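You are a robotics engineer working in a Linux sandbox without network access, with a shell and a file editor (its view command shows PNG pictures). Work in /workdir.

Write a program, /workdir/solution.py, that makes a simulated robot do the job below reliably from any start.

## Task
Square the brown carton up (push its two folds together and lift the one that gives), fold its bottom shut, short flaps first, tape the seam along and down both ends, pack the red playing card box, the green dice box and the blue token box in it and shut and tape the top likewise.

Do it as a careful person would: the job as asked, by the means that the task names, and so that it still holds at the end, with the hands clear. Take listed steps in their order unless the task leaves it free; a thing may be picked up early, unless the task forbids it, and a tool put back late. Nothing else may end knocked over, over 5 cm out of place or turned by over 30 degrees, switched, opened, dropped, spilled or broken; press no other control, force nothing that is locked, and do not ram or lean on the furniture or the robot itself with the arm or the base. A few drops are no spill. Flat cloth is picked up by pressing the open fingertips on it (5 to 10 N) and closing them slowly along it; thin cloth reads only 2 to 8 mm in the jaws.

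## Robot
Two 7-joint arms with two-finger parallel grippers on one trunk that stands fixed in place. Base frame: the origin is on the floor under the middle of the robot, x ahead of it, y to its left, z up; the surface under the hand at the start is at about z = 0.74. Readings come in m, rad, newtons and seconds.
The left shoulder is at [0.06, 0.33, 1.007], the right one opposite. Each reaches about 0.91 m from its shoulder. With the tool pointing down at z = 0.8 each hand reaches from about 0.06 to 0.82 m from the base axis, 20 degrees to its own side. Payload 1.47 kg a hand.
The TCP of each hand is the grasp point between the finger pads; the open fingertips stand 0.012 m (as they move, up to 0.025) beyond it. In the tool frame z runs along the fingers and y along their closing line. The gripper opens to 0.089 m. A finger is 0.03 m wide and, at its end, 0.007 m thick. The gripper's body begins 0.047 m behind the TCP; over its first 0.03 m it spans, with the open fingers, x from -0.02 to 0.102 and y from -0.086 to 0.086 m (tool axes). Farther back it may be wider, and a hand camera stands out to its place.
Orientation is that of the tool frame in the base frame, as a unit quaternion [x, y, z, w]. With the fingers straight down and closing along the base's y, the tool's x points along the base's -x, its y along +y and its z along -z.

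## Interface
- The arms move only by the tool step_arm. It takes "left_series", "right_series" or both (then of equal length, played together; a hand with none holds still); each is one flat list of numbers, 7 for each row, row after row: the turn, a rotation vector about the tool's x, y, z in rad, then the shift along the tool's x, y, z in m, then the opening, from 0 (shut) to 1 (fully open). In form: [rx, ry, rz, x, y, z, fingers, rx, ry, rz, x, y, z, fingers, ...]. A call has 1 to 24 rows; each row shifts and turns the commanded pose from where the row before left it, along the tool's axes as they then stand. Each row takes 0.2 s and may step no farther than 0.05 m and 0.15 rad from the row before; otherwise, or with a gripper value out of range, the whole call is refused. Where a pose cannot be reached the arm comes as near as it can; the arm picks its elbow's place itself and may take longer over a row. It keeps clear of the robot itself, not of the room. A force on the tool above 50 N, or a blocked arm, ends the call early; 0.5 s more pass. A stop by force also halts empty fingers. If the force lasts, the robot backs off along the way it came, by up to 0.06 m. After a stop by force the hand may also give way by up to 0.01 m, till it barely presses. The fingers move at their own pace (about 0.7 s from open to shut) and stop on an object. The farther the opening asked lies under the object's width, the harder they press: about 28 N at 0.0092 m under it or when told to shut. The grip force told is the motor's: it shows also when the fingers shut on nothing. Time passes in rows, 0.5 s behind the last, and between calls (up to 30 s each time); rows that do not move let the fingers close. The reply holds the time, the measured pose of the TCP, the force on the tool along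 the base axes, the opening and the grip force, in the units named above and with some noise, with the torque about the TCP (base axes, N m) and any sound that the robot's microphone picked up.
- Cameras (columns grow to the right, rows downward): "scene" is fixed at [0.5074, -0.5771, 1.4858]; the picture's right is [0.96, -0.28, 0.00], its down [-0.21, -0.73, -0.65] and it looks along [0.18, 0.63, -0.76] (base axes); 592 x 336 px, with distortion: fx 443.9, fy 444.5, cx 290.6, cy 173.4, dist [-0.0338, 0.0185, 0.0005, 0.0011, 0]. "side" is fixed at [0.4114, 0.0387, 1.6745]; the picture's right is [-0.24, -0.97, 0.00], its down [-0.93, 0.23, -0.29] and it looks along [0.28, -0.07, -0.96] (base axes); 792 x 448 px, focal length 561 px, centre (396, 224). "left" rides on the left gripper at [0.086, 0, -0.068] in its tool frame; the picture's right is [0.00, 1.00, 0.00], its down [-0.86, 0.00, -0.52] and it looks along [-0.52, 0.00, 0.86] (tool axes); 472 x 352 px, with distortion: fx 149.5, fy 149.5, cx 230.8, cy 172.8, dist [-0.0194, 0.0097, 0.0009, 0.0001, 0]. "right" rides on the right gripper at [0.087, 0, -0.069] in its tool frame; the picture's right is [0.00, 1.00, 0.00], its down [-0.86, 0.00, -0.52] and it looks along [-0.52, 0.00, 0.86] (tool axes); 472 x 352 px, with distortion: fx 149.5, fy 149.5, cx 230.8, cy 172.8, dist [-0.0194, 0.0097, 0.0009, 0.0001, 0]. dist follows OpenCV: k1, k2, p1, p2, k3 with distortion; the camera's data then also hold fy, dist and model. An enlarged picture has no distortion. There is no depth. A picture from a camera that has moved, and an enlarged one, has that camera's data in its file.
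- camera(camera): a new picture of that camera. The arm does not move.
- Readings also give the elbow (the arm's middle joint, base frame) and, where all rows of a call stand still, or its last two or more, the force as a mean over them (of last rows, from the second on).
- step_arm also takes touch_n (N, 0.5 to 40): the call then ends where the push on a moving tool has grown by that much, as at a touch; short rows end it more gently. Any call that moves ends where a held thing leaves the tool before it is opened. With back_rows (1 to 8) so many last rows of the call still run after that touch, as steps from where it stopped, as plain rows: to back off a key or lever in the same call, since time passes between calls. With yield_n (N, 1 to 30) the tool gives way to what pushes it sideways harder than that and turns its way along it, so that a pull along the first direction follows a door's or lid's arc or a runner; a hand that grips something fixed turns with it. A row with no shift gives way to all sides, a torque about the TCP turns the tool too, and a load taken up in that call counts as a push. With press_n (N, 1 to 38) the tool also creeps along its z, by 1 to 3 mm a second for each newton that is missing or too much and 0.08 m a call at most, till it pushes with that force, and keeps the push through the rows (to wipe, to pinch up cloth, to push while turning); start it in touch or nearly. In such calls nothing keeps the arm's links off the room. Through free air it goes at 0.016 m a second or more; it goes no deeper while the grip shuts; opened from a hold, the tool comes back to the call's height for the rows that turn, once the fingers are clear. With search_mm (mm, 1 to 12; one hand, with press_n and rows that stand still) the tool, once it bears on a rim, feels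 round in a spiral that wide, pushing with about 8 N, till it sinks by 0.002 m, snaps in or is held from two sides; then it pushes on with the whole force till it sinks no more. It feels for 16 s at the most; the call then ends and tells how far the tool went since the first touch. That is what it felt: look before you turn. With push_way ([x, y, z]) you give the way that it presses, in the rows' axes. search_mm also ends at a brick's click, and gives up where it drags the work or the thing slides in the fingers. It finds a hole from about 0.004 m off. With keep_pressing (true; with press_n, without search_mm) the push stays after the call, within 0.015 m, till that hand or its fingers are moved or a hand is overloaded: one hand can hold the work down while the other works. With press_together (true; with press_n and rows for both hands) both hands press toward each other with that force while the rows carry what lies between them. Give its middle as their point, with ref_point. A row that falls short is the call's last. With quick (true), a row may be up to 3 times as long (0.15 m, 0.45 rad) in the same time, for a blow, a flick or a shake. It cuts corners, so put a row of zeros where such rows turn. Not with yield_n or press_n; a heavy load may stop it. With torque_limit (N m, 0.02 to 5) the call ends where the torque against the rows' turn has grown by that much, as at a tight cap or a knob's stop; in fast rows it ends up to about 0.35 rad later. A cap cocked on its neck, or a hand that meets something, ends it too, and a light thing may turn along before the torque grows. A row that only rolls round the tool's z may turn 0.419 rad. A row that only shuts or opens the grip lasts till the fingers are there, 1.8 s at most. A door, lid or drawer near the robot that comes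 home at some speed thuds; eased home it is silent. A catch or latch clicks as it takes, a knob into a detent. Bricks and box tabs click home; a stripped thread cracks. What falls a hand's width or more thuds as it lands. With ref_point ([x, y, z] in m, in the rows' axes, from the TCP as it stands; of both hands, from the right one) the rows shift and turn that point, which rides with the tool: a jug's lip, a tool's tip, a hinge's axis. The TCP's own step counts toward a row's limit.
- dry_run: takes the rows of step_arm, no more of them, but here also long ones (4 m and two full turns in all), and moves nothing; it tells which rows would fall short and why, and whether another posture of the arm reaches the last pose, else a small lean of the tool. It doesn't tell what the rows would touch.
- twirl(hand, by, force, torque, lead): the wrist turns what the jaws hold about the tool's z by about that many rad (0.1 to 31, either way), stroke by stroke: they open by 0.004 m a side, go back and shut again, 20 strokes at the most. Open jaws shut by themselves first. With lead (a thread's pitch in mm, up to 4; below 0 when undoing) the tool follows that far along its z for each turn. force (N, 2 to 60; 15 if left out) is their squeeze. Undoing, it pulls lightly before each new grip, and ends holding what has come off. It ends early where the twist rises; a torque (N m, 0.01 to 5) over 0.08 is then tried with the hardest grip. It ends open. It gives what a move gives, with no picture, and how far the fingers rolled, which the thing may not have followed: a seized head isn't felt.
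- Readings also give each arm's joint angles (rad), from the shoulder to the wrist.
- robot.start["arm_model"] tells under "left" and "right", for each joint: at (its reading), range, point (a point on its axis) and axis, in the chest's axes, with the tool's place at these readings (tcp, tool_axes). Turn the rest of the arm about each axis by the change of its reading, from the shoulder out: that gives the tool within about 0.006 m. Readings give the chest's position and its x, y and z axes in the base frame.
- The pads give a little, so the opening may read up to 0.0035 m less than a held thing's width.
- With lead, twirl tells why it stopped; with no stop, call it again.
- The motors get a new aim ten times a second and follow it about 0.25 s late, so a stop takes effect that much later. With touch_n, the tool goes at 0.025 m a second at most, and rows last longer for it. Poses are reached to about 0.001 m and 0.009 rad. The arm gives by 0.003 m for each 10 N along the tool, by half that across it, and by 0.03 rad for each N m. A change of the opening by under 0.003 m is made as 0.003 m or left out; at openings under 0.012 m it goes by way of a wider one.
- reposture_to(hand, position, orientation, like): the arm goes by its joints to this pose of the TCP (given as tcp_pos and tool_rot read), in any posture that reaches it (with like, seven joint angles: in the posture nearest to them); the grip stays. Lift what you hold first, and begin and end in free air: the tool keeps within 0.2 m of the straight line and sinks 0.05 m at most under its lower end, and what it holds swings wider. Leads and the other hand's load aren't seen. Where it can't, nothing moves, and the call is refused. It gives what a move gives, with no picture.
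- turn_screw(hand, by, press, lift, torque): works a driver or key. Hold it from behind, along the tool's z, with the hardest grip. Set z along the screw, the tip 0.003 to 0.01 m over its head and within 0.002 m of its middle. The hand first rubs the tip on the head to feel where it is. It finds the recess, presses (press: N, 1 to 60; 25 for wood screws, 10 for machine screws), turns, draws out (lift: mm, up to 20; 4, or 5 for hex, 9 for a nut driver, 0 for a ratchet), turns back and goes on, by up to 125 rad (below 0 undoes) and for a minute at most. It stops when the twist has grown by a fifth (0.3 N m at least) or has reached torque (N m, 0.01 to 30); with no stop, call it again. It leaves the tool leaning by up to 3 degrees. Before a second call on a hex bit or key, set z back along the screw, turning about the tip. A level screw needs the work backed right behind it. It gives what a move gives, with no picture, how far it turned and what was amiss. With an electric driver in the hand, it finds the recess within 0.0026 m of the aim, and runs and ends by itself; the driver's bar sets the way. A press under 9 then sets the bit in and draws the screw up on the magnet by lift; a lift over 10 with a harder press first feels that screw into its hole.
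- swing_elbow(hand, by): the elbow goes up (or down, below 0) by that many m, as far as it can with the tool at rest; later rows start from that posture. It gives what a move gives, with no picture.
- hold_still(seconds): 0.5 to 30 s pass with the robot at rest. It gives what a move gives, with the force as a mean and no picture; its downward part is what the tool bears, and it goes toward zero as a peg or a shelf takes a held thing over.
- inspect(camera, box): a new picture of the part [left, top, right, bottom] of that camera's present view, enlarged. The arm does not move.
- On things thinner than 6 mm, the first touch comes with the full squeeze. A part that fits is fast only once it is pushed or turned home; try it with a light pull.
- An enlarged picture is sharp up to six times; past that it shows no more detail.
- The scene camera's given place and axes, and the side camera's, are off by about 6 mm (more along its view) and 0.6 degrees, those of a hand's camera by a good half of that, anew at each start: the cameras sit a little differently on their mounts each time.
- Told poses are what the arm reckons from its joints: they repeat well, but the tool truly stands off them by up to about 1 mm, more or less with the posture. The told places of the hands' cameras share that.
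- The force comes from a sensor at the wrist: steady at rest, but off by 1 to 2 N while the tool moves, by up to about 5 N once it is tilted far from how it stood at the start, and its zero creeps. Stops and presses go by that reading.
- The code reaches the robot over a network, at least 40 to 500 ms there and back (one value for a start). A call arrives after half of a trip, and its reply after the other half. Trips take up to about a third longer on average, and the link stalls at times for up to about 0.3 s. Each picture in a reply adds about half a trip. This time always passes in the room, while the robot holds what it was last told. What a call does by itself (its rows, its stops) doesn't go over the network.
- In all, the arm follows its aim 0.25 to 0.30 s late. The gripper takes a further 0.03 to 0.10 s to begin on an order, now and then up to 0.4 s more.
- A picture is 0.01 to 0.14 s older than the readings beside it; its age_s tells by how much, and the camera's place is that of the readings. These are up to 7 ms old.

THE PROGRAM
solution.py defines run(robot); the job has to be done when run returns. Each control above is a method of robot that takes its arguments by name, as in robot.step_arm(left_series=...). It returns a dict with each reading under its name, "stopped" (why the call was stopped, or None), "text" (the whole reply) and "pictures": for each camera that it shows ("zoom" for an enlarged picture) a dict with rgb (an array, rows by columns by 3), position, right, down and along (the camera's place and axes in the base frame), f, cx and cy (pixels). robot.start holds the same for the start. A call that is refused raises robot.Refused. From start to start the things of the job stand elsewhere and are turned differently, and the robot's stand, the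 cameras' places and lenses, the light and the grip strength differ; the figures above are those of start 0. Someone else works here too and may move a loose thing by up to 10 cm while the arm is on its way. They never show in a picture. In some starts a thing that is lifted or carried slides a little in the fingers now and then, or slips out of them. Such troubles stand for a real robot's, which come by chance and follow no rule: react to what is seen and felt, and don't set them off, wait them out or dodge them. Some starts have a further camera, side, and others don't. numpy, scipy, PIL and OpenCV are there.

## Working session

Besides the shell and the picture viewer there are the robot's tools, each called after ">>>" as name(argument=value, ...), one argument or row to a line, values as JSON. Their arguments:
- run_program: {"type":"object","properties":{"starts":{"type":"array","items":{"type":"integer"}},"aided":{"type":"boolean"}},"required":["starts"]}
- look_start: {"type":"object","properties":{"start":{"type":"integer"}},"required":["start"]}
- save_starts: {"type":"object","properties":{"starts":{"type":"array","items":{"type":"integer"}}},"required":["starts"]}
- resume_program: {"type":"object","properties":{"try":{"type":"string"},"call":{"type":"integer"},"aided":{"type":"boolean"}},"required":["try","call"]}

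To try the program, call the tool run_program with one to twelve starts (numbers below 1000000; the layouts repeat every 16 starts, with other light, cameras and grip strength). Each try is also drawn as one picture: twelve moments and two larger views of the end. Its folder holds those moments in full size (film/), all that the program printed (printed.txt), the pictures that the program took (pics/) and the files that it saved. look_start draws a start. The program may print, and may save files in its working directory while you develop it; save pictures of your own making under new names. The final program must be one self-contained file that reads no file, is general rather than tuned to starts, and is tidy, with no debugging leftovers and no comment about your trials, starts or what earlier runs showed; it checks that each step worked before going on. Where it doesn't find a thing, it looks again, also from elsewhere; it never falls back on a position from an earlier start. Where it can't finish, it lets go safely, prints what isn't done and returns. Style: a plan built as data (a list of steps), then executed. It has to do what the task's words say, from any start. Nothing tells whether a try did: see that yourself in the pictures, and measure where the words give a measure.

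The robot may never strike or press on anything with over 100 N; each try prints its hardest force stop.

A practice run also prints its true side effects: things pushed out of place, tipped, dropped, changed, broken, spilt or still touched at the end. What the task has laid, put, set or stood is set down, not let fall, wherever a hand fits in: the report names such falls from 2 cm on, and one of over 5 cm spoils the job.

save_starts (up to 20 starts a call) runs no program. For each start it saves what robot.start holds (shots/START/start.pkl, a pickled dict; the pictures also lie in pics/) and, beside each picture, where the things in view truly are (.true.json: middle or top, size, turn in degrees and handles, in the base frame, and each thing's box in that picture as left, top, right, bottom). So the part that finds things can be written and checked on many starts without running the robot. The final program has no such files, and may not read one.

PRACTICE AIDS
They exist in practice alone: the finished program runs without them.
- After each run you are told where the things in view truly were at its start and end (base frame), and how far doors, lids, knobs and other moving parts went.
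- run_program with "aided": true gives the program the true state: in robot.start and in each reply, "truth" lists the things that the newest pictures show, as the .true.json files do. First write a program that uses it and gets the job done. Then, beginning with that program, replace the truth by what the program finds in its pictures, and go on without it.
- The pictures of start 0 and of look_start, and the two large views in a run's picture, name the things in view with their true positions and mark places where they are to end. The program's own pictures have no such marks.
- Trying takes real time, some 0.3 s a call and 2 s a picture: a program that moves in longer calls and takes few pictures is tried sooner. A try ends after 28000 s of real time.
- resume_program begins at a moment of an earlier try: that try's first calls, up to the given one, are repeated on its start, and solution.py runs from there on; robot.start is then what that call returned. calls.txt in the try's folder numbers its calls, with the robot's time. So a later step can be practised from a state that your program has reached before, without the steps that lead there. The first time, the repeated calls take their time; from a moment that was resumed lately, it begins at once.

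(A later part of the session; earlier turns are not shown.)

View /workdir/m_scene0.png

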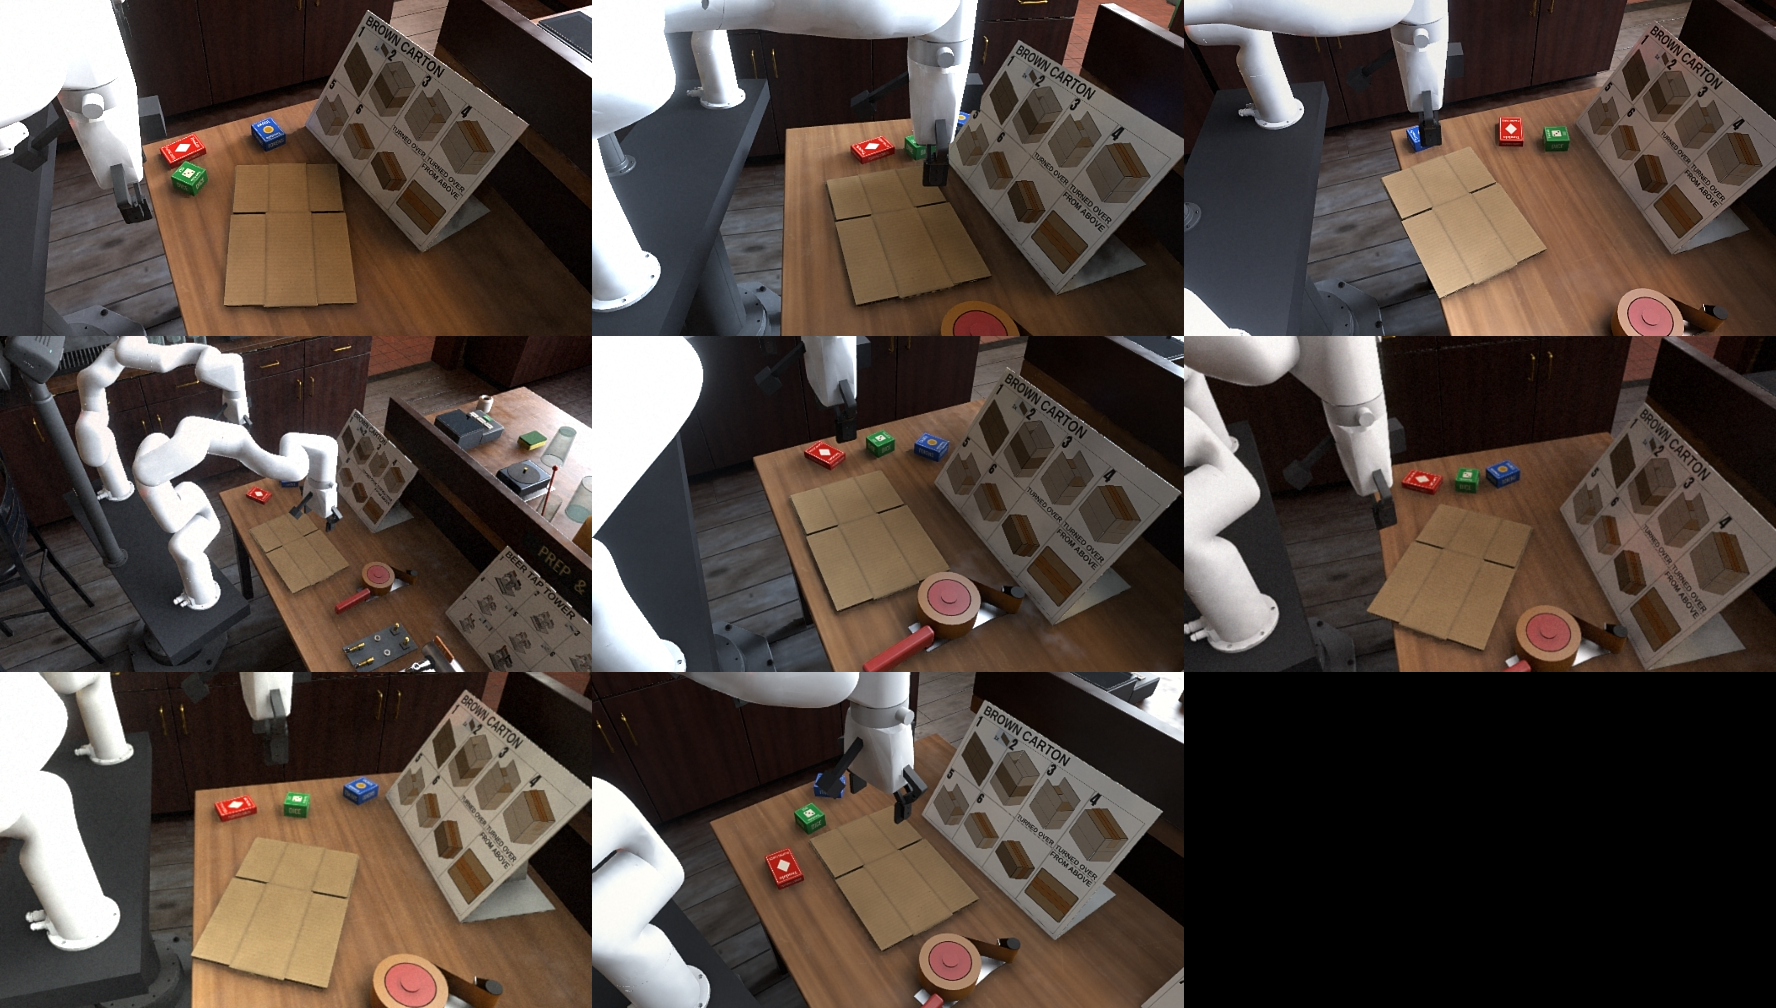

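View /workdir/m_scene1.png

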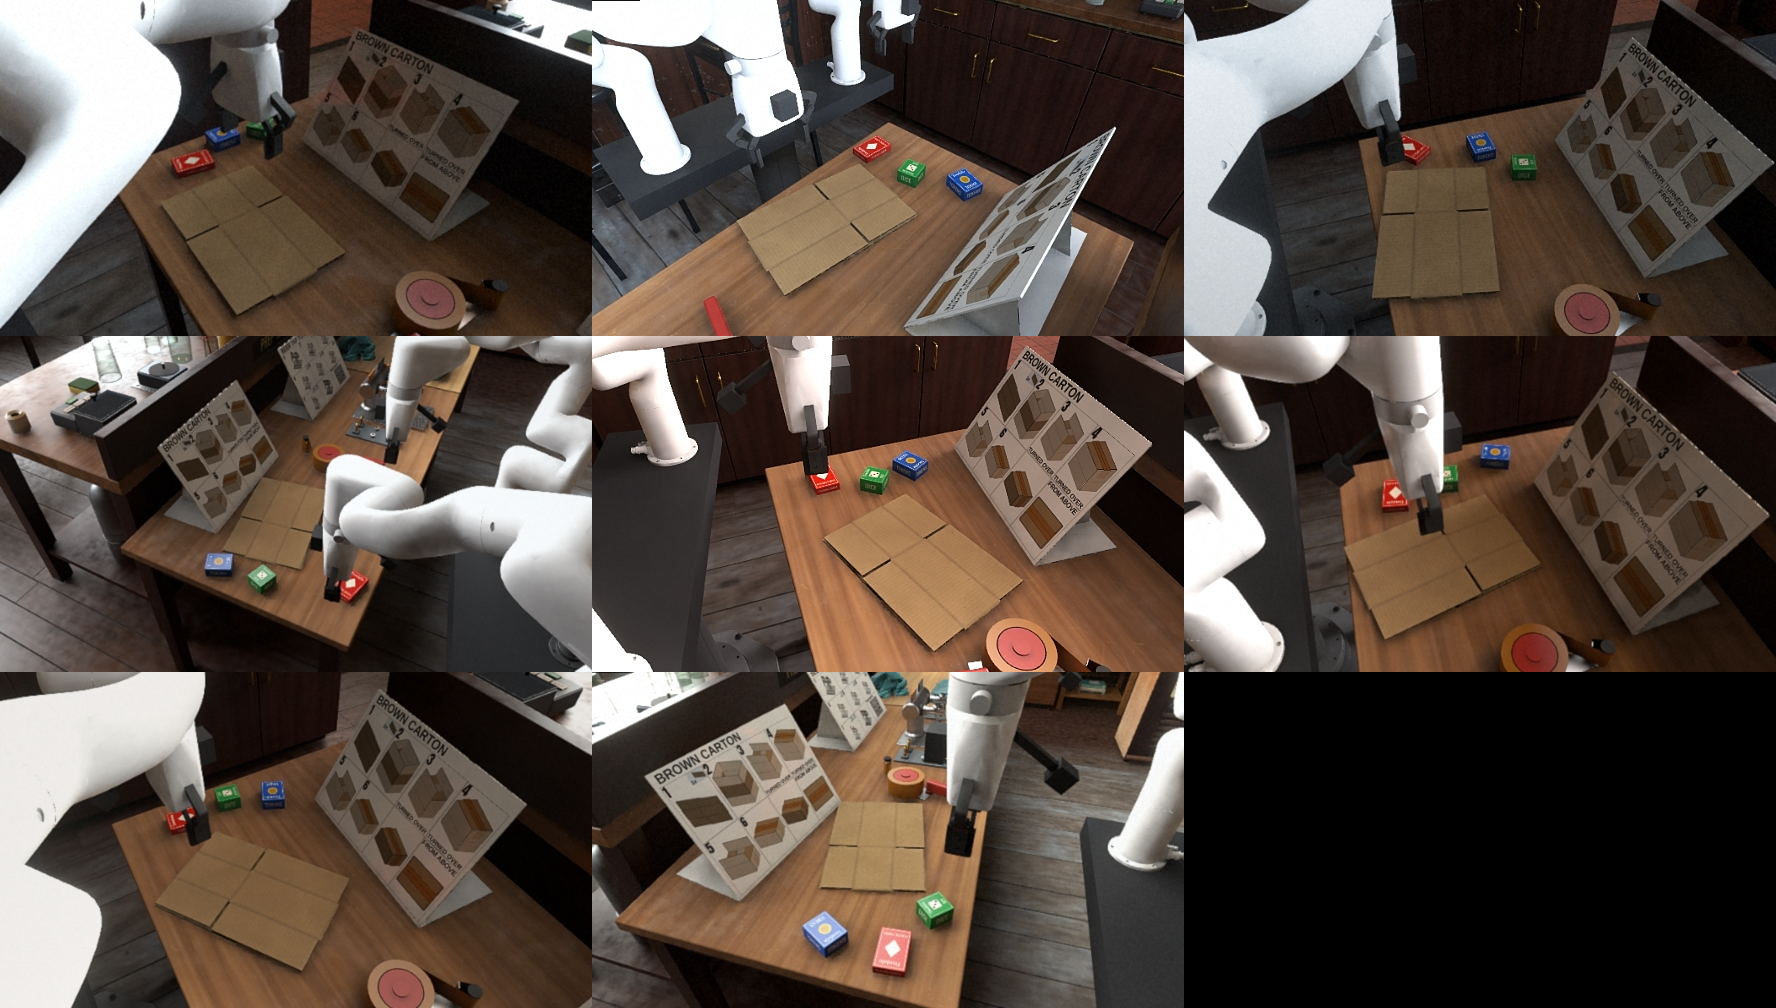

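```bash
cd /workdir; python3 -c "
from PIL import Image
import os,json
for part in (0,1,2,3):
  W=Image.new('RGB',(792*2,448*2))
  for i in range(4):
    s=i+4*part
    W.paste(Image.open(f'shots/{s}/pics/000_side.png'),((i%2)*792,(i//2)*448))
  W.save(f'm_side{part}.png')
for s in range(16):
  T={}
  for c in ('scene','side','left','right'):
    for t in json.load(open(f'shots/{s}/pics/000_{c}.true.json'))['things']: T[t['name']]=t
  print(s, json.load(open(f'shots/{s}/pics/000_side.json'))['position'], json.load(open(f'shots/{s}/pics/000_scene.json'))['position'])
  for n,t in T.items():
    if 'flap' in n or 'wall' in n: continue
    print('   ',n,{k:v for k,v in t.items() if k not in('name','box')})
"
```

```text
0 [0.4114, 0.0387, 1.6745] [0.5074, -0.5771, 1.4858]
    red playing card box {'centre': [0.478, 0.166, 0.75], 'size': [0.058, 0.089, 0.02], 'yaw': -72.0, 'tilt': 0, 'foot_top_z': [0.74, 0.76]}
    brown carton inside {'top': [0.633, -0.021, 0.813], 'size': [0.188, 0.128], 'yaw': -105.0}
    green dice box {'centre': [0.481, 0.071, 0.758], 'size': [0.052, 0.055, 0.036], 'yaw': -134.0, 'tilt': 0, 'foot_top_z': [0.74, 0.776]}
    blue token box {'centre': [0.679, 0.16, 0.756], 'size': [0.055, 0.07, 0.032], 'yaw': -164.0, 'tilt': 0, 'foot_top_z': [0.74, 0.772]}
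1 [0.4516, -0.0858, 1.7261] [0.4949, -0.808, 1.3275]
    brown carton {'centre': [0.522, -0.137, 0.742], 'size': [0.2, 0.091, 0.004], 'yaw': -77.0, 'tilt': 0, 'foot_top_z': [0.74, 0.743]}
    red playing card box {'centre': [0.492, 0.044, 0.75], 'size': [0.058, 0.089, 0.02], 'yaw': 119.0, 'tilt': 0, 'foot_top_z': [0.74, 0.76]}
    brown carton inside {'top': [0.483, -0.146, 0.813], 'size': [0.188, 0.128], 'yaw': -77.0}
    green dice box {'centre': [0.603, 0.045, 0.758], 'size': [0.052, 0.055, 0.036], 'yaw': -63.0, 'tilt': 0, 'foot_top_z': [0.74, 0.776]}
    blue token box {'centre': [0.717, 0.154, 0.756], 'size': [0.055, 0.07, 0.032], 'yaw': -128.0, 'tilt': 0, 'foot_top_z': [0.74, 0.772]}
    red tape gun {'centre': [0.602, -0.492, 0.769], 'size': [0.307, 0.125, 0.058], 'yaw': 10.0, 'tilt': 0, 'foot_top_z': [0.74, 0.798], 'handles': [[0.513, -0.526, 0.769]]}
2 [0.2321, 0.1421, 1.7194] [0.4478, -0.6509, 1.5001]
    brown carton {'centre': [0.469, 0.0, 0.742], 'size': [0.2, 0.091, 0.004], 'yaw': -71.0, 'tilt': 0, 'foot_top_z': [0.74, 0.743]}
    red playing card box {'centre': [0.653, 0.164, 0.75], 'size': [0.058, 0.089, 0.02], 'yaw': 170.0, 'tilt': 0, 'foot_top_z': [0.74, 0.76]}
    brown carton inside {'top': [0.431, -0.013, 0.813], 'size': [0.188, 0.128], 'yaw': -71.0}
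    green dice box {'centre': [0.754, 0.114, 0.758], 'size': [0.052, 0.055, 0.036], 'yaw': 84.0, 'tilt': 0, 'foot_top_z': [0.74, 0.776]}
    blue token box {'centre': [0.436, 0.17, 0.756], 'size': [0.055, 0.07, 0.032], 'yaw': 110.0, 'tilt': 0, 'foot_top_z': [0.74, 0.772]}
3 [0.1979, -0.1776, 1.6864] [-0.2402, -1.1718, 2.0092]
    brown carton {'centre': [0.447, -0.315, 0.742], 'size': [0.2, 0.091, 0.004], 'yaw': -99.0, 'tilt': 0, 'foot_top_z': [0.74, 0.743]}
    red playing card box {'centre': [0.49, -0.076, 0.75], 'size': [0.058, 0.089, 0.02], 'yaw': -160.0, 'tilt': 0, 'foot_top_z': [0.74, 0.76]}
    brown carton inside {'top': [0.408, -0.308, 0.813], 'size': [0.188, 0.128], 'yaw': -99.0}
    green dice box {'centre': [0.712, -0.181, 0.758], 'size': [0.052, 0.055, 0.036], 'yaw': 62.0, 'tilt': 0, 'foot_top_z': [0.74, 0.776]}
    blue token box {'centre': [0.642, -0.091, 0.756], 'size': [0.055, 0.07, 0.032], 'yaw': -127.0, 'tilt': 0, 'foot_top_z': [0.74, 0.772]}
    red tape gun {'centre': [0.505, -0.681, 0.769], 'size': [0.307, 0.125, 0.058], 'yaw': -8.0, 'tilt': 0, 'foot_top_z': [0.74, 0.798], 'handles': [[0.41, -0.684, 0.769]]}
    valve spool {'centre': [0.307, -0.804, 0.764], 'size': [0.016, 0.064, 0.016], 'yaw': -104.0, 'tilt': 0, 'foot_top_z': [0.756, 0.772]}
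    white washer {'centre': [0.387, -0.824, 0.758], 'size': [0.019, 0.019, 0.005], 'yaw': 76.0, 'tilt': 0, 'foot_top_z': [0.756, 0.761]}
4 [0.6995, -0.1812, 1.7459] [0.2977, -0.7649, 1.4443]
    brown carton {'centre': [0.502, -0.102, 0.742], 'size': [0.2, 0.091, 0.004], 'yaw': -89.0, 'tilt': 0, 'foot_top_z': [0.74, 0.743]}
    red playing card box {'centre': [0.506, 0.102, 0.75], 'size': [0.058, 0.089, 0.02], 'yaw': -150.0, 'tilt': 0, 'foot_top_z': [0.74, 0.76]}
    brown carton inside {'top': [0.462, -0.102, 0.813], 'size': [0.188, 0.128], 'yaw': -89.0}
    green dice box {'centre': [0.649, 0.081, 0.758], 'size': [0.052, 0.055, 0.036], 'yaw': -76.0, 'tilt': 0, 'foot_top_z': [0.74, 0.776]}
    blue token box {'centre': [0.764, 0.019, 0.756], 'size': [0.055, 0.07, 0.032], 'yaw': -145.0, 'tilt': 0, 'foot_top_z': [0.74, 0.772]}
    red tape gun {'centre': [0.535, -0.432, 0.769], 'size': [0.307, 0.125, 0.058], 'yaw': 11.0, 'tilt': 0, 'foot_top_z': [0.74, 0.798], 'handles': [[0.446, -0.466, 0.769]]}
5 [0.2472, -0.1204, 1.711] [0.2247, -0.9621, 1.4404]
    red playing card box {'centre': [0.519, -0.109, 0.75], 'size': [0.058, 0.089, 0.02], 'yaw': -139.0, 'tilt': 0, 'foot_top_z': [0.74, 0.76]}
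    brown carton inside {'top': [0.5, -0.324, 0.813], 'size': [0.188, 0.128], 'yaw': -139.0}
    green dice box {'centre': [0.617, -0.168, 0.758], 'size': [0.052, 0.055, 0.036], 'yaw': 142.0, 'tilt': 0, 'foot_top_z': [0.74, 0.776]}
    blue token box {'centre': [0.71, -0.186, 0.756], 'size': [0.055, 0.07, 0.032], 'yaw': 94.0, 'tilt': 0, 'foot_top_z': [0.74, 0.772]}
    red tape gun {'centre': [0.488, -0.652, 0.769], 'size': [0.307, 0.125, 0.058], 'yaw': 1.0, 'tilt': 0, 'foot_top_z': [0.74, 0.798], 'handles': [[0.395, -0.671, 0.769]]}
6 [0.2529, -0.0527, 1.6656] [0.3168, -0.9341, 1.3746]
    brown carton {'centre': [0.464, -0.304, 0.742], 'size': [0.2, 0.091, 0.004], 'yaw': -119.0, 'tilt': 0, 'foot_top_z': [0.74, 0.743]}
    red playing card box {'centre': [0.38, -0.046, 0.75], 'size': [0.058, 0.089, 0.02], 'yaw': -79.0, 'tilt': 0, 'foot_top_z': [0.74, 0.76]}
    brown carton inside {'top': [0.429, -0.285, 0.813], 'size': [0.188, 0.128], 'yaw': -119.0}
    green dice box {'centre': [0.524, -0.08, 0.758], 'size': [0.052, 0.055, 0.036], 'yaw': -114.0, 'tilt': 0, 'foot_top_z': [0.74, 0.776]}
    blue token box {'centre': [0.695, -0.055, 0.756], 'size': [0.055, 0.07, 0.032], 'yaw': 115.0, 'tilt': 0, 'foot_top_z': [0.74, 0.772]}
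7 [0.1887, -0.0482, 2.0475] [0.0964, -0.8177, 1.4959]
    brown carton {'centre': [0.555, -0.326, 0.742], 'size': [0.2, 0.091, 0.004], 'yaw': -104.0, 'tilt': 0, 'foot_top_z': [0.74, 0.743]}
    red playing card box {'centre': [0.376, -0.234, 0.75], 'size': [0.058, 0.089, 0.02], 'yaw': 163.0, 'tilt': 0, 'foot_top_z': [0.74, 0.76]}
    brown carton inside {'top': [0.517, -0.316, 0.813], 'size': [0.188, 0.128], 'yaw': -104.0}
    green dice box {'centre': [0.509, -0.161, 0.758], 'size': [0.052, 0.055, 0.036], 'yaw': 175.0, 'tilt': 0, 'foot_top_z': [0.74, 0.776]}
    blue token box {'centre': [0.622, -0.101, 0.756], 'size': [0.055, 0.07, 0.032], 'yaw': -142.0, 'tilt': 0, 'foot_top_z': [0.74, 0.772]}
    red tape gun {'centre': [0.401, -0.65, 0.769], 'size': [0.307, 0.125, 0.058], 'yaw': 0.0, 'tilt': 0, 'foot_top_z': [0.74, 0.798], 'handles': [[0.307, -0.667, 0.769]]}
8 [0.395, -0.0156, 1.7234] [0.1617, -0.7512, 1.3894]
    brown carton {'centre': [0.566, -0.185, 0.742], 'size': [0.2, 0.091, 0.004], 'yaw': -101.0, 'tilt': 0, 'foot_top_z': [0.74, 0.743]}
    red playing card box {'centre': [0.6, -0.012, 0.75], 'size': [0.058, 0.089, 0.02], 'yaw': 71.0, 'tilt': 0, 'foot_top_z': [0.74, 0.76]}
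    brown carton inside {'top': [0.527, -0.178, 0.813], 'size': [0.188, 0.128], 'yaw': -101.0}
    green dice box {'centre': [0.805, -0.021, 0.758], 'size': [0.052, 0.055, 0.036], 'yaw': -66.0, 'tilt': 0, 'foot_top_z': [0.74, 0.776]}
    blue token box {'centre': [0.711, 0.013, 0.756], 'size': [0.055, 0.07, 0.032], 'yaw': 79.0, 'tilt': 0, 'foot_top_z': [0.74, 0.772]}
9 [0.3925, -0.1127, 1.6985] [1.0397, -0.4821, 1.3911]
    brown carton {'centre': [0.554, -0.09, 0.742], 'size': [0.2, 0.091, 0.004], 'yaw': -97.0, 'tilt': 0, 'foot_top_z': [0.74, 0.743]}
    red playing card box {'centre': [0.437, 0.085, 0.75], 'size': [0.058, 0.089, 0.02], 'yaw': 177.0, 'tilt': 0, 'foot_top_z': [0.74, 0.76]}
    brown carton inside {'top': [0.515, -0.085, 0.813], 'size': [0.188, 0.128], 'yaw': -97.0}
    green dice box {'centre': [0.586, 0.078, 0.758], 'size': [0.052, 0.055, 0.036], 'yaw': -167.0, 'tilt': 0, 'foot_top_z': [0.74, 0.776]}
    blue token box {'centre': [0.704, 0.138, 0.756], 'size': [0.055, 0.07, 0.032], 'yaw': 75.0, 'tilt': 0, 'foot_top_z': [0.74, 0.772]}
    red tape gun {'centre': [0.72, -0.455, 0.769], 'size': [0.307, 0.125, 0.058], 'yaw': -10.0, 'tilt': 0, 'foot_top_z': [0.74, 0.798], 'handles': [[0.625, -0.456, 0.769]]}
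    valve spool {'centre': [0.561, -0.615, 0.764], 'size': [0.016, 0.064, 0.016], 'yaw': -87.0, 'tilt': 0, 'foot_top_z': [0.756, 0.772]}
10 [0.4222, -0.0919, 1.7695] [0.3009, -0.8226, 1.4766]
    brown carton {'centre': [0.502, -0.204, 0.742], 'size': [0.2, 0.091, 0.004], 'yaw': -112.0, 'tilt': 0, 'foot_top_z': [0.74, 0.743]}
    red playing card box {'centre': [0.503, -0.025, 0.75], 'size': [0.058, 0.089, 0.02], 'yaw': 31.0, 'tilt': 0, 'foot_top_z': [0.74, 0.76]}
    brown carton inside {'top': [0.465, -0.189, 0.813], 'size': [0.188, 0.128], 'yaw': -112.0}
    green dice box {'centre': [0.72, -0.207, 0.758], 'size': [0.052, 0.055, 0.036], 'yaw': 66.0, 'tilt': 0, 'foot_top_z': [0.74, 0.776]}
    blue token box {'centre': [0.663, -0.098, 0.756], 'size': [0.055, 0.07, 0.032], 'yaw': 173.0, 'tilt': 0, 'foot_top_z': [0.74, 0.772]}
11 [0.4392, -0.1607, 1.7269] [0.3803, 0.6906, 1.6895]
    brown carton {'centre': [0.681, -0.155, 0.742], 'size': [0.2, 0.091, 0.004], 'yaw': -91.0, 'tilt': 0, 'foot_top_z': [0.74, 0.743]}
    red playing card box {'centre': [0.428, -0.037, 0.75], 'size': [0.058, 0.089, 0.02], 'yaw': 155.0, 'tilt': 0, 'foot_top_z': [0.74, 0.76]}
    brown carton inside {'top': [0.642, -0.154, 0.813], 'size': [0.188, 0.128], 'yaw': -91.0}
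    green dice box {'centre': [0.652, 0.015, 0.758], 'size': [0.052, 0.055, 0.036], 'yaw': 151.0, 'tilt': 0, 'foot_top_z': [0.74, 0.776]}
    blue token box {'centre': [0.779, 0.001, 0.756], 'size': [0.055, 0.07, 0.032], 'yaw': -75.0, 'tilt': 0, 'foot_top_z': [0.74, 0.772]}
12 [0.2195, 0.0315, 2.0137] [0.4134, -0.7112, 1.4023]
    brown carton {'centre': [0.565, -0.1, 0.742], 'size': [0.2, 0.091, 0.004], 'yaw': -63.0, 'tilt': 0, 'foot_top_z': [0.74, 0.743]}
    red playing card box {'centre': [0.437, 0.129, 0.75], 'size': [0.058, 0.089, 0.02], 'yaw': 11.0, 'tilt': 0, 'foot_top_z': [0.74, 0.76]}
    brown carton inside {'top': [0.53, -0.119, 0.813], 'size': [0.188, 0.128], 'yaw': -63.0}
    green dice box {'centre': [0.557, 0.087, 0.758], 'size': [0.052, 0.055, 0.036], 'yaw': 60.0, 'tilt': 0, 'foot_top_z': [0.74, 0.776]}
    blue token box {'centre': [0.654, 0.13, 0.756], 'size': [0.055, 0.07, 0.032], 'yaw': -141.0, 'tilt': 0, 'foot_top_z': [0.74, 0.772]}
13 [0.2064, -0.0802, 1.6749] [0.322, -0.7702, 1.4724]
    red playing card box {'centre': [0.392, -0.042, 0.75], 'size': [0.058, 0.089, 0.02], 'yaw': 166.0, 'tilt': 0, 'foot_top_z': [0.74, 0.76]}
    brown carton inside {'top': [0.502, -0.193, 0.813], 'size': [0.188, 0.128], 'yaw': -171.0}
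    green dice box {'centre': [0.515, -0.038, 0.758], 'size': [0.052, 0.055, 0.036], 'yaw': 166.0, 'tilt': 0, 'foot_top_z': [0.74, 0.776]}
    blue token box {'centre': [0.654, 0.0, 0.756], 'size': [0.055, 0.07, 0.032], 'yaw': 64.0, 'tilt': 0, 'foot_top_z': [0.74, 0.772]}
    red tape gun {'centre': [0.484, -0.533, 0.769], 'size': [0.307, 0.125, 0.058], 'yaw': 15.0, 'tilt': 0, 'foot_top_z': [0.74, 0.798], 'handles': [[0.398, -0.575, 0.769]]}
14 [0.3754, -0.0315, 1.7274] [0.2758, -0.6777, 1.4904]
    brown carton {'centre': [0.485, -0.122, 0.742], 'size': [0.2, 0.091, 0.004], 'yaw': -60.0, 'tilt': 0, 'foot_top_z': [0.74, 0.743]}
    red playing card box {'centre': [0.495, 0.088, 0.75], 'size': [0.058, 0.089, 0.02], 'yaw': 79.0, 'tilt': 0, 'foot_top_z': [0.74, 0.76]}
    brown carton inside {'top': [0.451, -0.141, 0.813], 'size': [0.188, 0.128], 'yaw': -60.0}
    green dice box {'centre': [0.609, 0.093, 0.758], 'size': [0.052, 0.055, 0.036], 'yaw': -105.0, 'tilt': 0, 'foot_top_z': [0.74, 0.776]}
    blue token box {'centre': [0.709, 0.042, 0.756], 'size': [0.055, 0.07, 0.032], 'yaw': 151.0, 'tilt': 0, 'foot_top_z': [0.74, 0.772]}
15 [0.4388, -0.0929, 1.6898] [0.4164, 0.539, 1.3479]
    brown carton {'centre': [0.652, -0.109, 0.742], 'size': [0.2, 0.091, 0.004], 'yaw': -75.0, 'tilt': 0, 'foot_top_z': [0.74, 0.743]}
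    red playing card box {'centre': [0.536, 0.126, 0.75], 'size': [0.058, 0.089, 0.02], 'yaw': 7.0, 'tilt': 0, 'foot_top_z': [0.74, 0.76]}
    brown carton inside {'top': [0.614, -0.12, 0.813], 'size': [0.188, 0.128], 'yaw': -75.0}
    green dice box {'centre': [0.484, 0.013, 0.758], 'size': [0.052, 0.055, 0.036], 'yaw': -42.0, 'tilt': 0, 'foot_top_z': [0.74, 0.776]}
    blue token box {'centre': [0.668, 0.133, 0.756], 'size': [0.055, 0.07, 0.032], 'yaw': 62.0, 'tilt': 0, 'foot_top_z': [0.74, 0.772]}
```

View /workdir/m_side0.png

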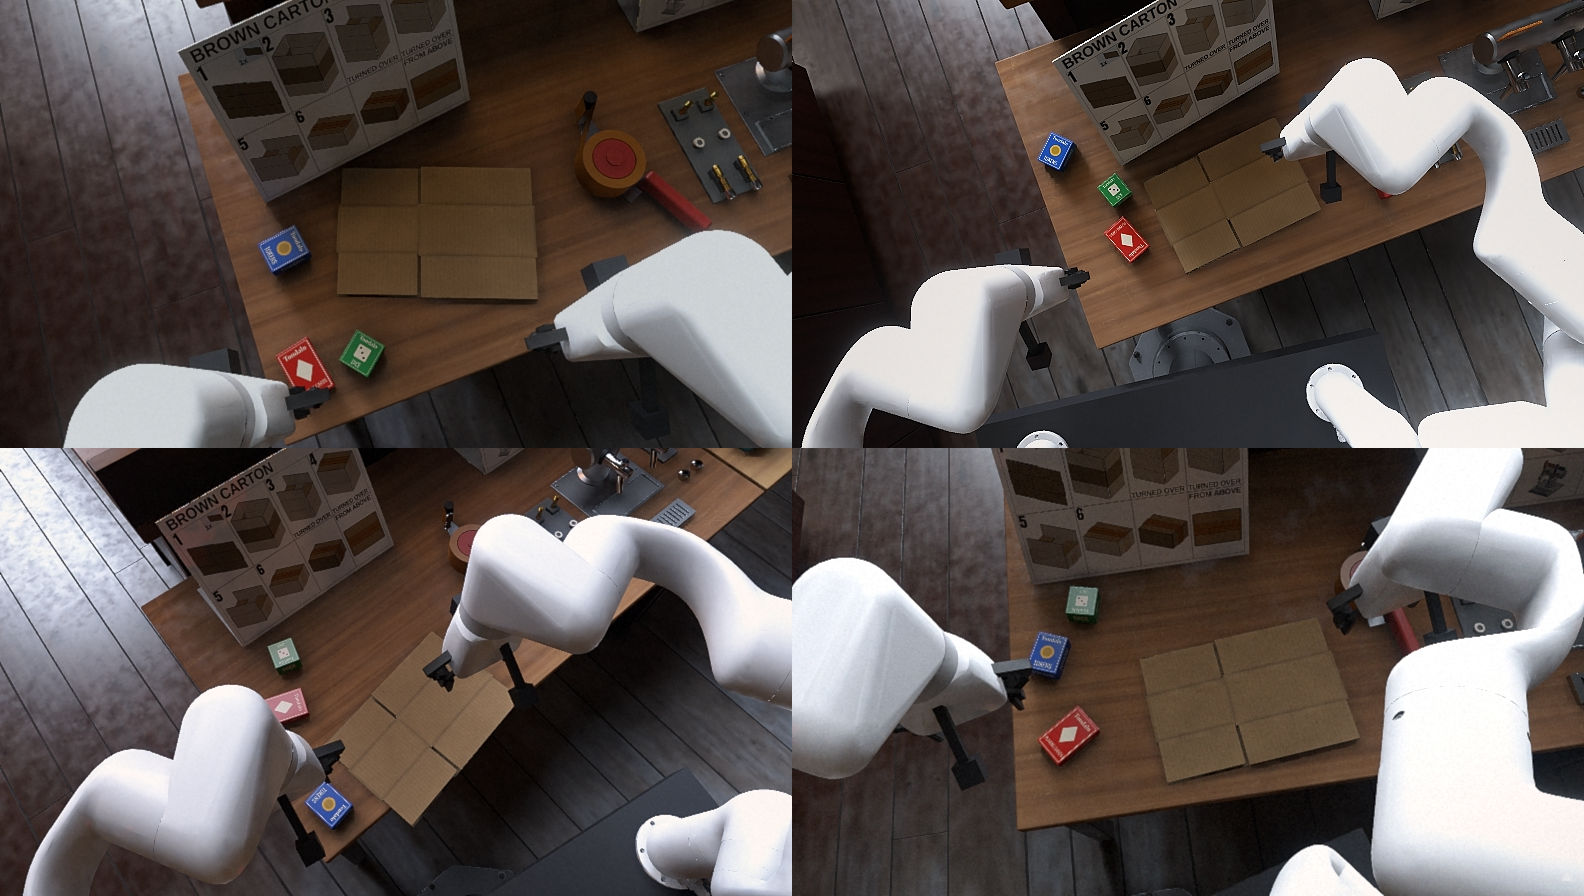

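View /workdir/m_side3.png

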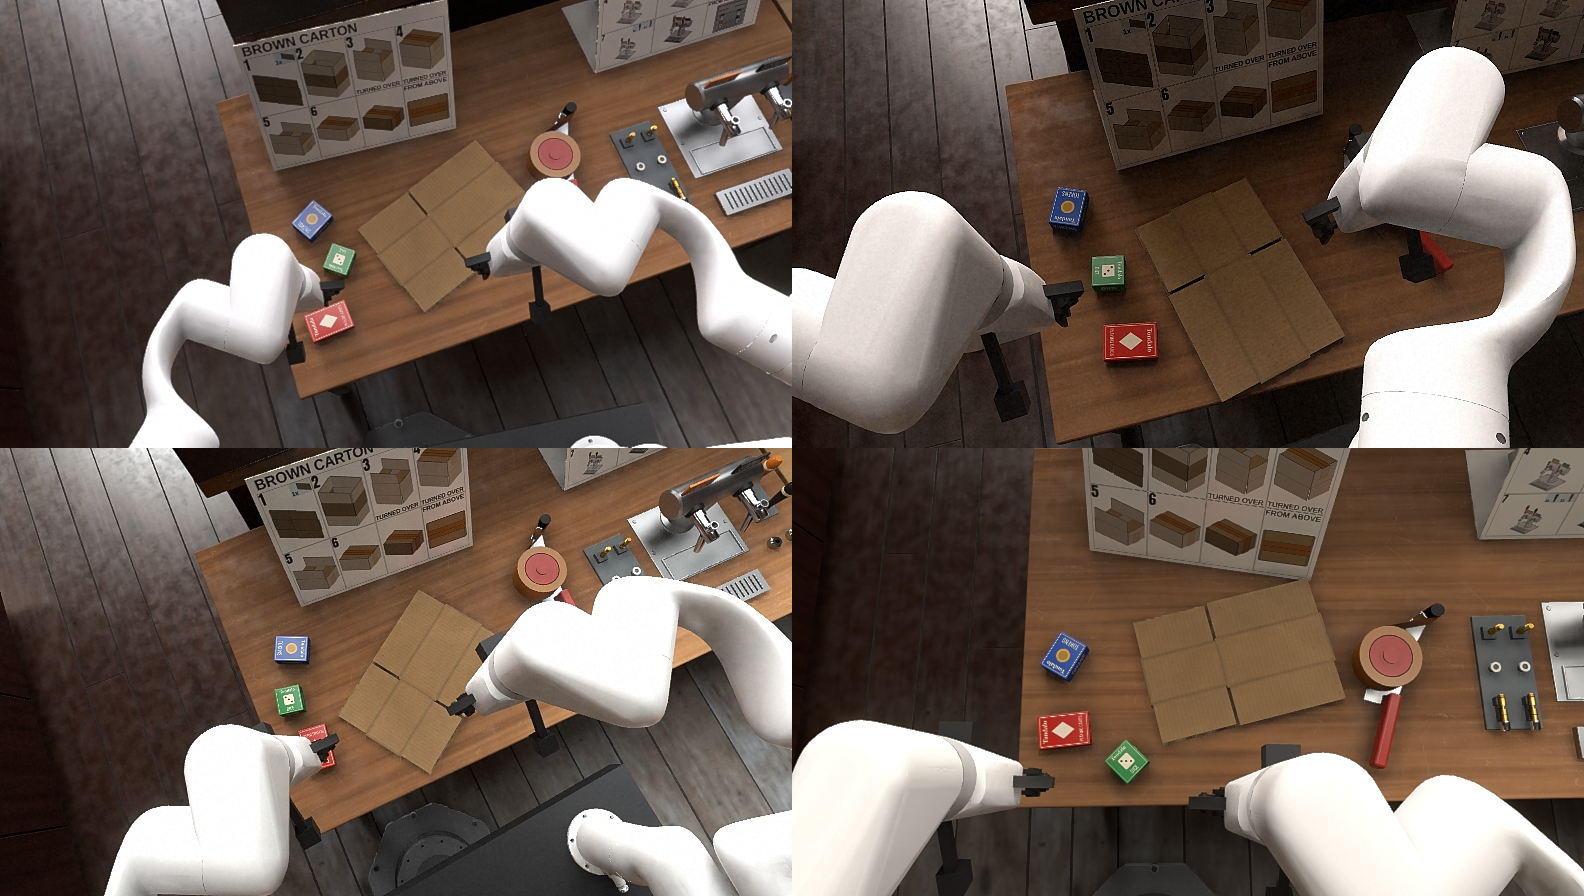

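```bash
cd /workdir; cat > solution.py <<'E'
import os,sys
def run(robot):
    print([a for a in dir(robot) if not a.startswith('_')])
    print(os.getcwd(), __file__)
    r=robot.inspect(camera='side', box=[240,0,560,140]); print(r['text'])
    r=robot.inspect(camera='side', box=[540,140,680,330]); print(r['text'], {k:(v if k!='rgb' else v.shape) for k,v in r['pictures']['zoom'].items()})
    r=robot.inspect(camera='scene', box=[50,30,260,230])
    r=robot.inspect(camera='scene', box=[270,70,380,140])
    r=robot.inspect(camera='scene', box=[220,120,350,230])
    print(robot.start.get('truth'))
E
```

```text
(no output)
```

>>> run_program(
  starts=[15],
  aided=true,
)

```text
start 15: the program ran to its end; ended at 1 s after 5 calls; force stops 0; side effects: none; picture: runs/002_start15/film.png
truly, at the start (base frame, m): brown carton middle [0.652, -0.109, 0.742], turned -75.0 degrees; red playing card box middle [0.536, 0.126, 0.75], turned 7.0 degrees; brown carton inside top [0.614, -0.12, 0.813], turned -75.0 degrees; green dice box middle [0.484, 0.013, 0.758], turned -42.0 degrees; blue token box middle [0.668, 0.133, 0.756], turned 62.0 degrees; brown carton left bottom flap middle [0.57, -0.101, 0.748], turned to 0.0 degrees (shut 90.0, open 0.0); brown carton front bottom flap middle [0.574, -0.131, 0.742], turned to 0.1 degrees (shut 90.0, open 0.0); brown carton back bottom flap middle [0.611, -0.266, 0.751], turned to 0.0 degrees (shut 90.0, open 0.0); brown carton left wall middle [0.644, -0.08, 0.748], turned to 2.0 degrees (shut 90.0, open 0.0); brown carton back wall middle [0.69, -0.244, 0.751], turned to 178.0 degrees (shut 90.0, open 0.0)
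truly, at the end (base frame, m): brown carton middle [0.652, -0.109, 0.742], turned -75.0 degrees; red playing card box middle [0.536, 0.126, 0.75], turned 7.0 degrees; brown carton inside top [0.614, -0.12, 0.813], turned -75.0 degrees; green dice box middle [0.484, 0.013, 0.758], turned -42.0 degrees; blue token box middle [0.668, 0.133, 0.756], turned 62.0 degrees; brown carton left bottom flap middle [0.57, -0.101, 0.748], turned to 0.0 degrees (shut 90.0, open 0.0); brown carton front bottom flap middle [0.574, -0.131, 0.742], turned to 0.1 degrees (shut 90.0, open 0.0); brown carton back bottom flap middle [0.611, -0.266, 0.751], turned to 0.0 degrees (shut 90.0, open 0.0); brown carton left wall middle [0.644, -0.08, 0.748], turned to 2.0 degrees (shut 90.0, open 0.0); brown carton back wall middle [0.69, -0.244, 0.751], turned to 178.0 degrees (shut 90.0, open 0.0)
truly, parts that move: brown carton left bottom flap turns from 90 (shut) to 0 (open) degrees: 0 at the start, 0 to 0 on the way, 0 at the end; brown carton front bottom flap turns from 90 (shut) to 0 (open) degrees: 0.1 at the start, 0.1 to 0.1 on the way, 0.1 at the end; brown carton back bottom flap turns from 90 (shut) to 0 (open) degrees: 0 at the start, 0 to 0 on the way, 0 at the end; brown carton left wall turns from 90 (shut) to 0 (open) degrees: 2 at the start, 2 to 2 on the way, 2 at the end; brown carton back wall turns from 90 (shut) to 0 (open) degrees: 178 at the start, 178 to 178 on the way, 178 at the end
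['Refused', 'start']
/workdir/runs/002_start15 solution.py
2.48 times; it has an f, cx and cy of its own
2.36 times; it has an f, cx and cy of its own {'position': array([ 0.4388, -0.0929,  1.6898]), 'right': array([ 0.013 , -0.9999,  0.    ]), 'down': array([-0.9771, -0.0127, -0.2124]), 'along': array([ 0.2124,  0.0028, -0.9772]), 'f': 1273.5, 'cx': -108.6, 'cy': 198.1, 'age_s': 0.028, 'rgb': (448, 792, 3)}
[{'name': 'brown carton', 'centre': [0.652, -0.109, 0.742], 'size': [0.2, 0.091, 0.004], 'yaw': -75.0, 'tilt': 0, 'foot_top_z': [0.74, 0.743]}, {'name': 'red playing card box', 'centre': [0.536, 0.126, 0.75], 'size': [0.058, 0.089, 0.02], 'yaw': 7.0, 'tilt': 0, 'foot_top_z': [0.74, 0.76]}, {'name': 'brown carton inside', 'top': [0.614, -0.12, 0.813], 'size': [0.188, 0.128], 'yaw': -75.0}, {'name': 'green dice box', 'centre': [0.484, 0.013, 0.758], 'size': [0.052, 0.055, 0.036], 'yaw': -42.0, 'tilt': 0, 'foot_top_z': [0.74, 0.776]}, {'name': 'blue token box', 'centre': [0.668, 0.133, 0.756], 'size': [0.055, 0.07, 0.032], 'yaw': 62.0, 'tilt': 0, 'foot_top_z': [0.74, 0.772]}, {'name': 'brown carton left bottom flap', 'centre': [0.57, -0.101, 0.748], 'handles': [[0.549, -0.13, 0.749]], 'moves': 'turns', 'axis': [0.27, -0.96, 0.03], 'pivot': [0.604, -0.091, 0.748], 'now': 0.0, 'shut_open': [90.0, 0.0]}, {'name': 'brown carton front bottom flap', 'centre': [0.574, -0.131, 0.742], 'handles': [[0.539, -0.107, 0.742]], 'moves': 'turns', 'axis': [-0.27, 0.96, 0.0], 'pivot': [0.608, -0.121, 0.742], 'now': 0.1, 'shut_open': [90.0, 0.0]}, {'name': 'brown carton back bottom flap', 'centre': [0.611, -0.266, 0.751], 'handles': [[0.594, -0.304, 0.751]], 'moves': 'turns', 'axis': [0.27, -0.96, 0.0], 'pivot': [0.646, -0.256, 0.751], 'now': 0.0, 'shut_open': [90.0, 0.0]}, {'name': 'brown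 carton left wall', 'centre': [0.644, -0.08, 0.748], 'moves': 'turns', 'axis': [-0.96, -0.27, 0.0], 'pivot': [0.663, -0.148, 0.749], 'now': 2.0, 'shut_open': [90.0, 0.0]}, {'name': 'brown carton back wall', 'centre': [0.69, -0.244, 0.751], 'moves': 'turns', 'axis': [-0.96, -0.27, 0.0], 'pivot': [0.716, -0.34, 0.749], 'now': 178.0, 'shut_open': [90.0, 0.0]}]
```

```bash
cd /workdir; ls -R runs/002_start15; cat runs/002_start15/calls.txt; python3 -c "
from PIL import Image
import glob
fs=sorted(glob.glob('runs/002_start15/pics/*zoom*.png'));print(fs)
W=Image.new('RGB',(792*2,448*2))
for i,f in enumerate(fs[1:5]): W.paste(Image.open(f),((i%2)*792,(i//2)*448))
W.save('m.png')
"
```

```text
runs/002_start15:
calls.txt
film
film.png
pics
printed.txt
solution.py

runs/002_start15/film:
00_0s.png
01_0s.png
02_0s.png
03_0s.png
04_0s.png
05_0s.png
06_1s.png
07_1s.png
08_1s.png
09_1s.png
10_1s.png
11_1s.png

runs/002_start15/pics:
000_left.json
000_left.png
000_right.json
000_right.png
000_scene.json
000_scene.png
000_side.json
000_side.png
001_zoom.json
001_zoom.png
002_zoom.json
002_zoom.png
003_zoom.json
003_zoom.png
004_zoom.json
004_zoom.png
005_zoom.json
005_zoom.png
1 0.1 s inspect
2 0.4 s inspect
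3 0.6 s inspect
4 0.9 s inspect
5 1.1 s inspect
['runs/002_start15/pics/001_zoom.png', 'runs/002_start15/pics/002_zoom.png', 'runs/002_start15/pics/003_zoom.png', 'runs/002_start15/pics/004_zoom.png', 'runs/002_start15/pics/005_zoom.png']
```

View /workdir/m.png

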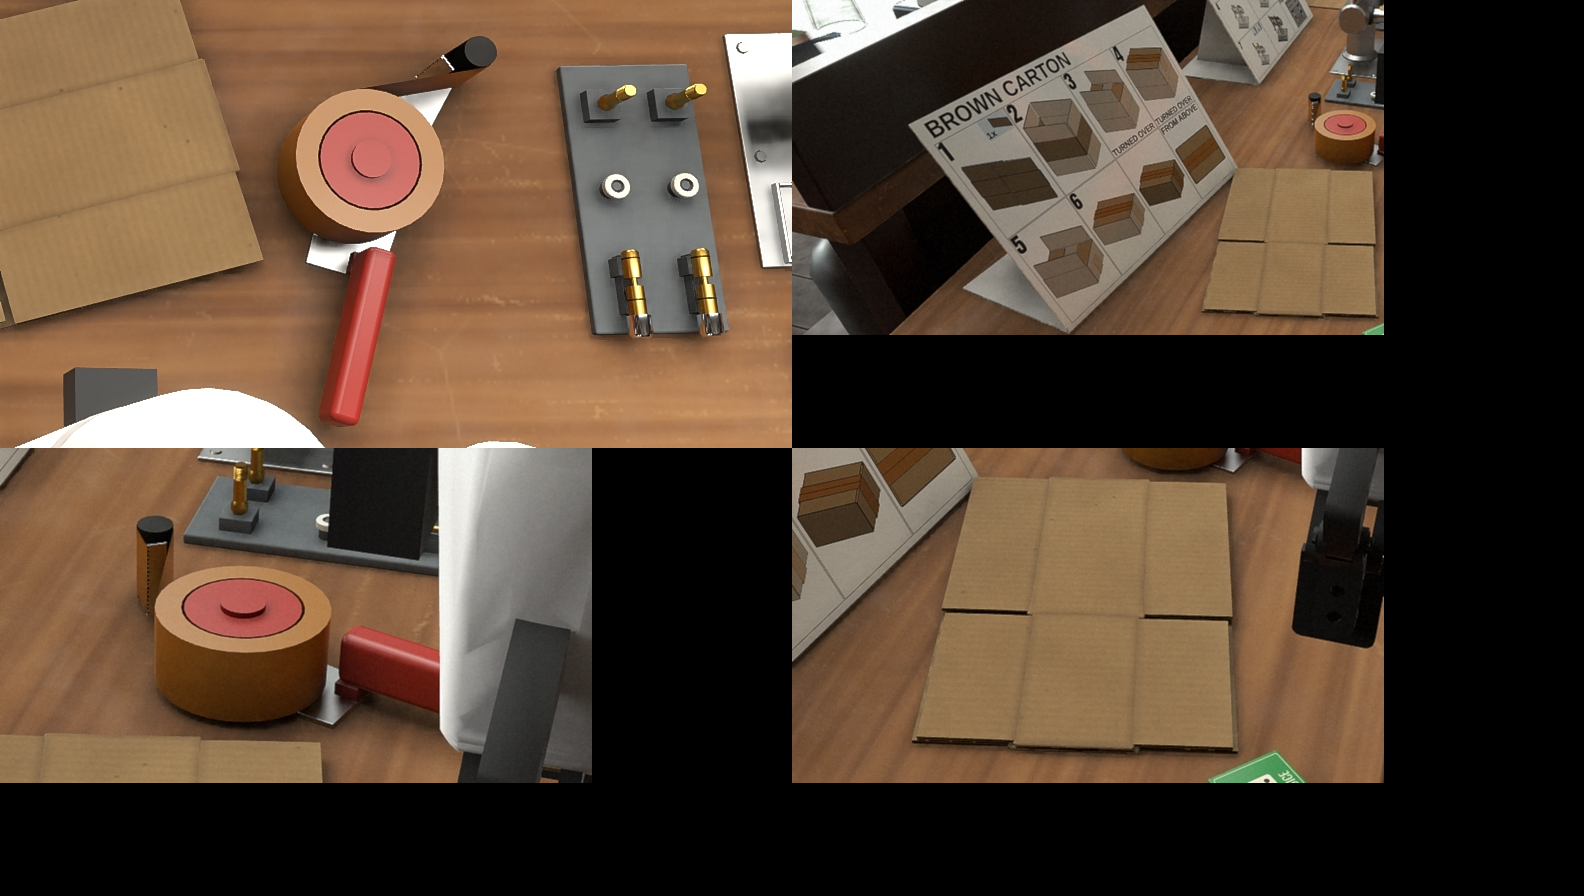

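```bash
cd /workdir; cat > solution.py <<'E'
import os,sys
def run(robot):
    r=robot.inspect(camera='side', box=[590,140,680,200])
    r=robot.inspect(camera='scene', box=[280,75,330,115])
    r=robot.inspect(camera='scene', box=[100,70,200,140])
    r=robot.inspect(camera='scene', box=[160,50,250,150])
    r=robot.inspect(camera='scene', box=[100,120,210,220])
    r=robot.inspect(camera='side', box=[290,0,560,130])
E
```

```text
(no output)
```

>>> run_program(
  starts=[15],
)

```text
start 15: the program ran to its end; ended at 1 s after 6 calls; force stops 0; side effects: none; picture: runs/003_start15/film.png
truly, at the start (base frame, m): brown carton middle [0.652, -0.109, 0.742], turned -75.0 degrees; red playing card box middle [0.536, 0.126, 0.75], turned 7.0 degrees; brown carton inside top [0.614, -0.12, 0.813], turned -75.0 degrees; green dice box middle [0.484, 0.013, 0.758], turned -42.0 degrees; blue token box middle [0.668, 0.133, 0.756], turned 62.0 degrees; brown carton left bottom flap middle [0.57, -0.101, 0.748], turned to 0.0 degrees (shut 90.0, open 0.0); brown carton front bottom flap middle [0.574, -0.131, 0.742], turned to 0.1 degrees (shut 90.0, open 0.0); brown carton back bottom flap middle [0.611, -0.266, 0.751], turned to 0.0 degrees (shut 90.0, open 0.0); brown carton left wall middle [0.644, -0.08, 0.748], turned to 2.0 degrees (shut 90.0, open 0.0); brown carton back wall middle [0.69, -0.244, 0.751], turned to 178.0 degrees (shut 90.0, open 0.0)
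truly, at the end (base frame, m): brown carton middle [0.652, -0.109, 0.742], turned -75.0 degrees; red playing card box middle [0.536, 0.126, 0.75], turned 7.0 degrees; brown carton inside top [0.614, -0.12, 0.813], turned -75.0 degrees; green dice box middle [0.484, 0.013, 0.758], turned -42.0 degrees; blue token box middle [0.668, 0.133, 0.756], turned 62.0 degrees; brown carton left bottom flap middle [0.57, -0.101, 0.748], turned to 0.0 degrees (shut 90.0, open 0.0); brown carton front bottom flap middle [0.574, -0.131, 0.742], turned to 0.1 degrees (shut 90.0, open 0.0); brown carton back bottom flap middle [0.611, -0.266, 0.751], turned to 0.0 degrees (shut 90.0, open 0.0); brown carton left wall middle [0.644, -0.08, 0.748], turned to 2.0 degrees (shut 90.0, open 0.0); brown carton back wall middle [0.69, -0.244, 0.751], turned to 178.0 degrees (shut 90.0, open 0.0)
truly, parts that move: brown carton left bottom flap turns from 90 (shut) to 0 (open) degrees: 0 at the start, 0 to 0 on the way, 0 at the end; brown carton front bottom flap turns from 90 (shut) to 0 (open) degrees: 0.1 at the start, 0.1 to 0.1 on the way, 0.1 at the end; brown carton back bottom flap turns from 90 (shut) to 0 (open) degrees: 0 at the start, 0 to 0 on the way, 0 at the end; brown carton left wall turns from 90 (shut) to 0 (open) degrees: 2 at the start, 2 to 2 on the way, 2 at the end; brown carton back wall turns from 90 (shut) to 0 (open) degrees: 178 at the start, 178 to 178 on the way, 178 at the end
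```

```bash
cd /workdir; mkdir -p dev; cat > dev/mont.py <<'E'
import sys,glob
from PIL import Image
def mont(fs,cols=2,out='/workdir/m.png',scale=1.0):
    ims=[Image.open(f).convert('RGB') for f in fs]
    ims=[i.resize((int(i.width*scale),int(i.height*scale)),Image.LANCZOS) for i in ims]
    w=max(i.width for i in ims);h=max(i.height for i in ims)
    rows=(len(ims)+cols-1)//cols
    W=Image.new('RGB',(w*cols,h*rows))
    for k,i in enumerate(ims): W.paste(i,((k%cols)*w,(k//cols)*h))
    W.save(out)
if __name__=='__main__':
    cols=int(sys.argv[1]);scale=float(sys.argv[2]);mont(sys.argv[3:],cols,scale=scale)
E
python3 dev/mont.py 2 1 runs/003_start15/pics/*zoom.png
```

```text
(no output)
```

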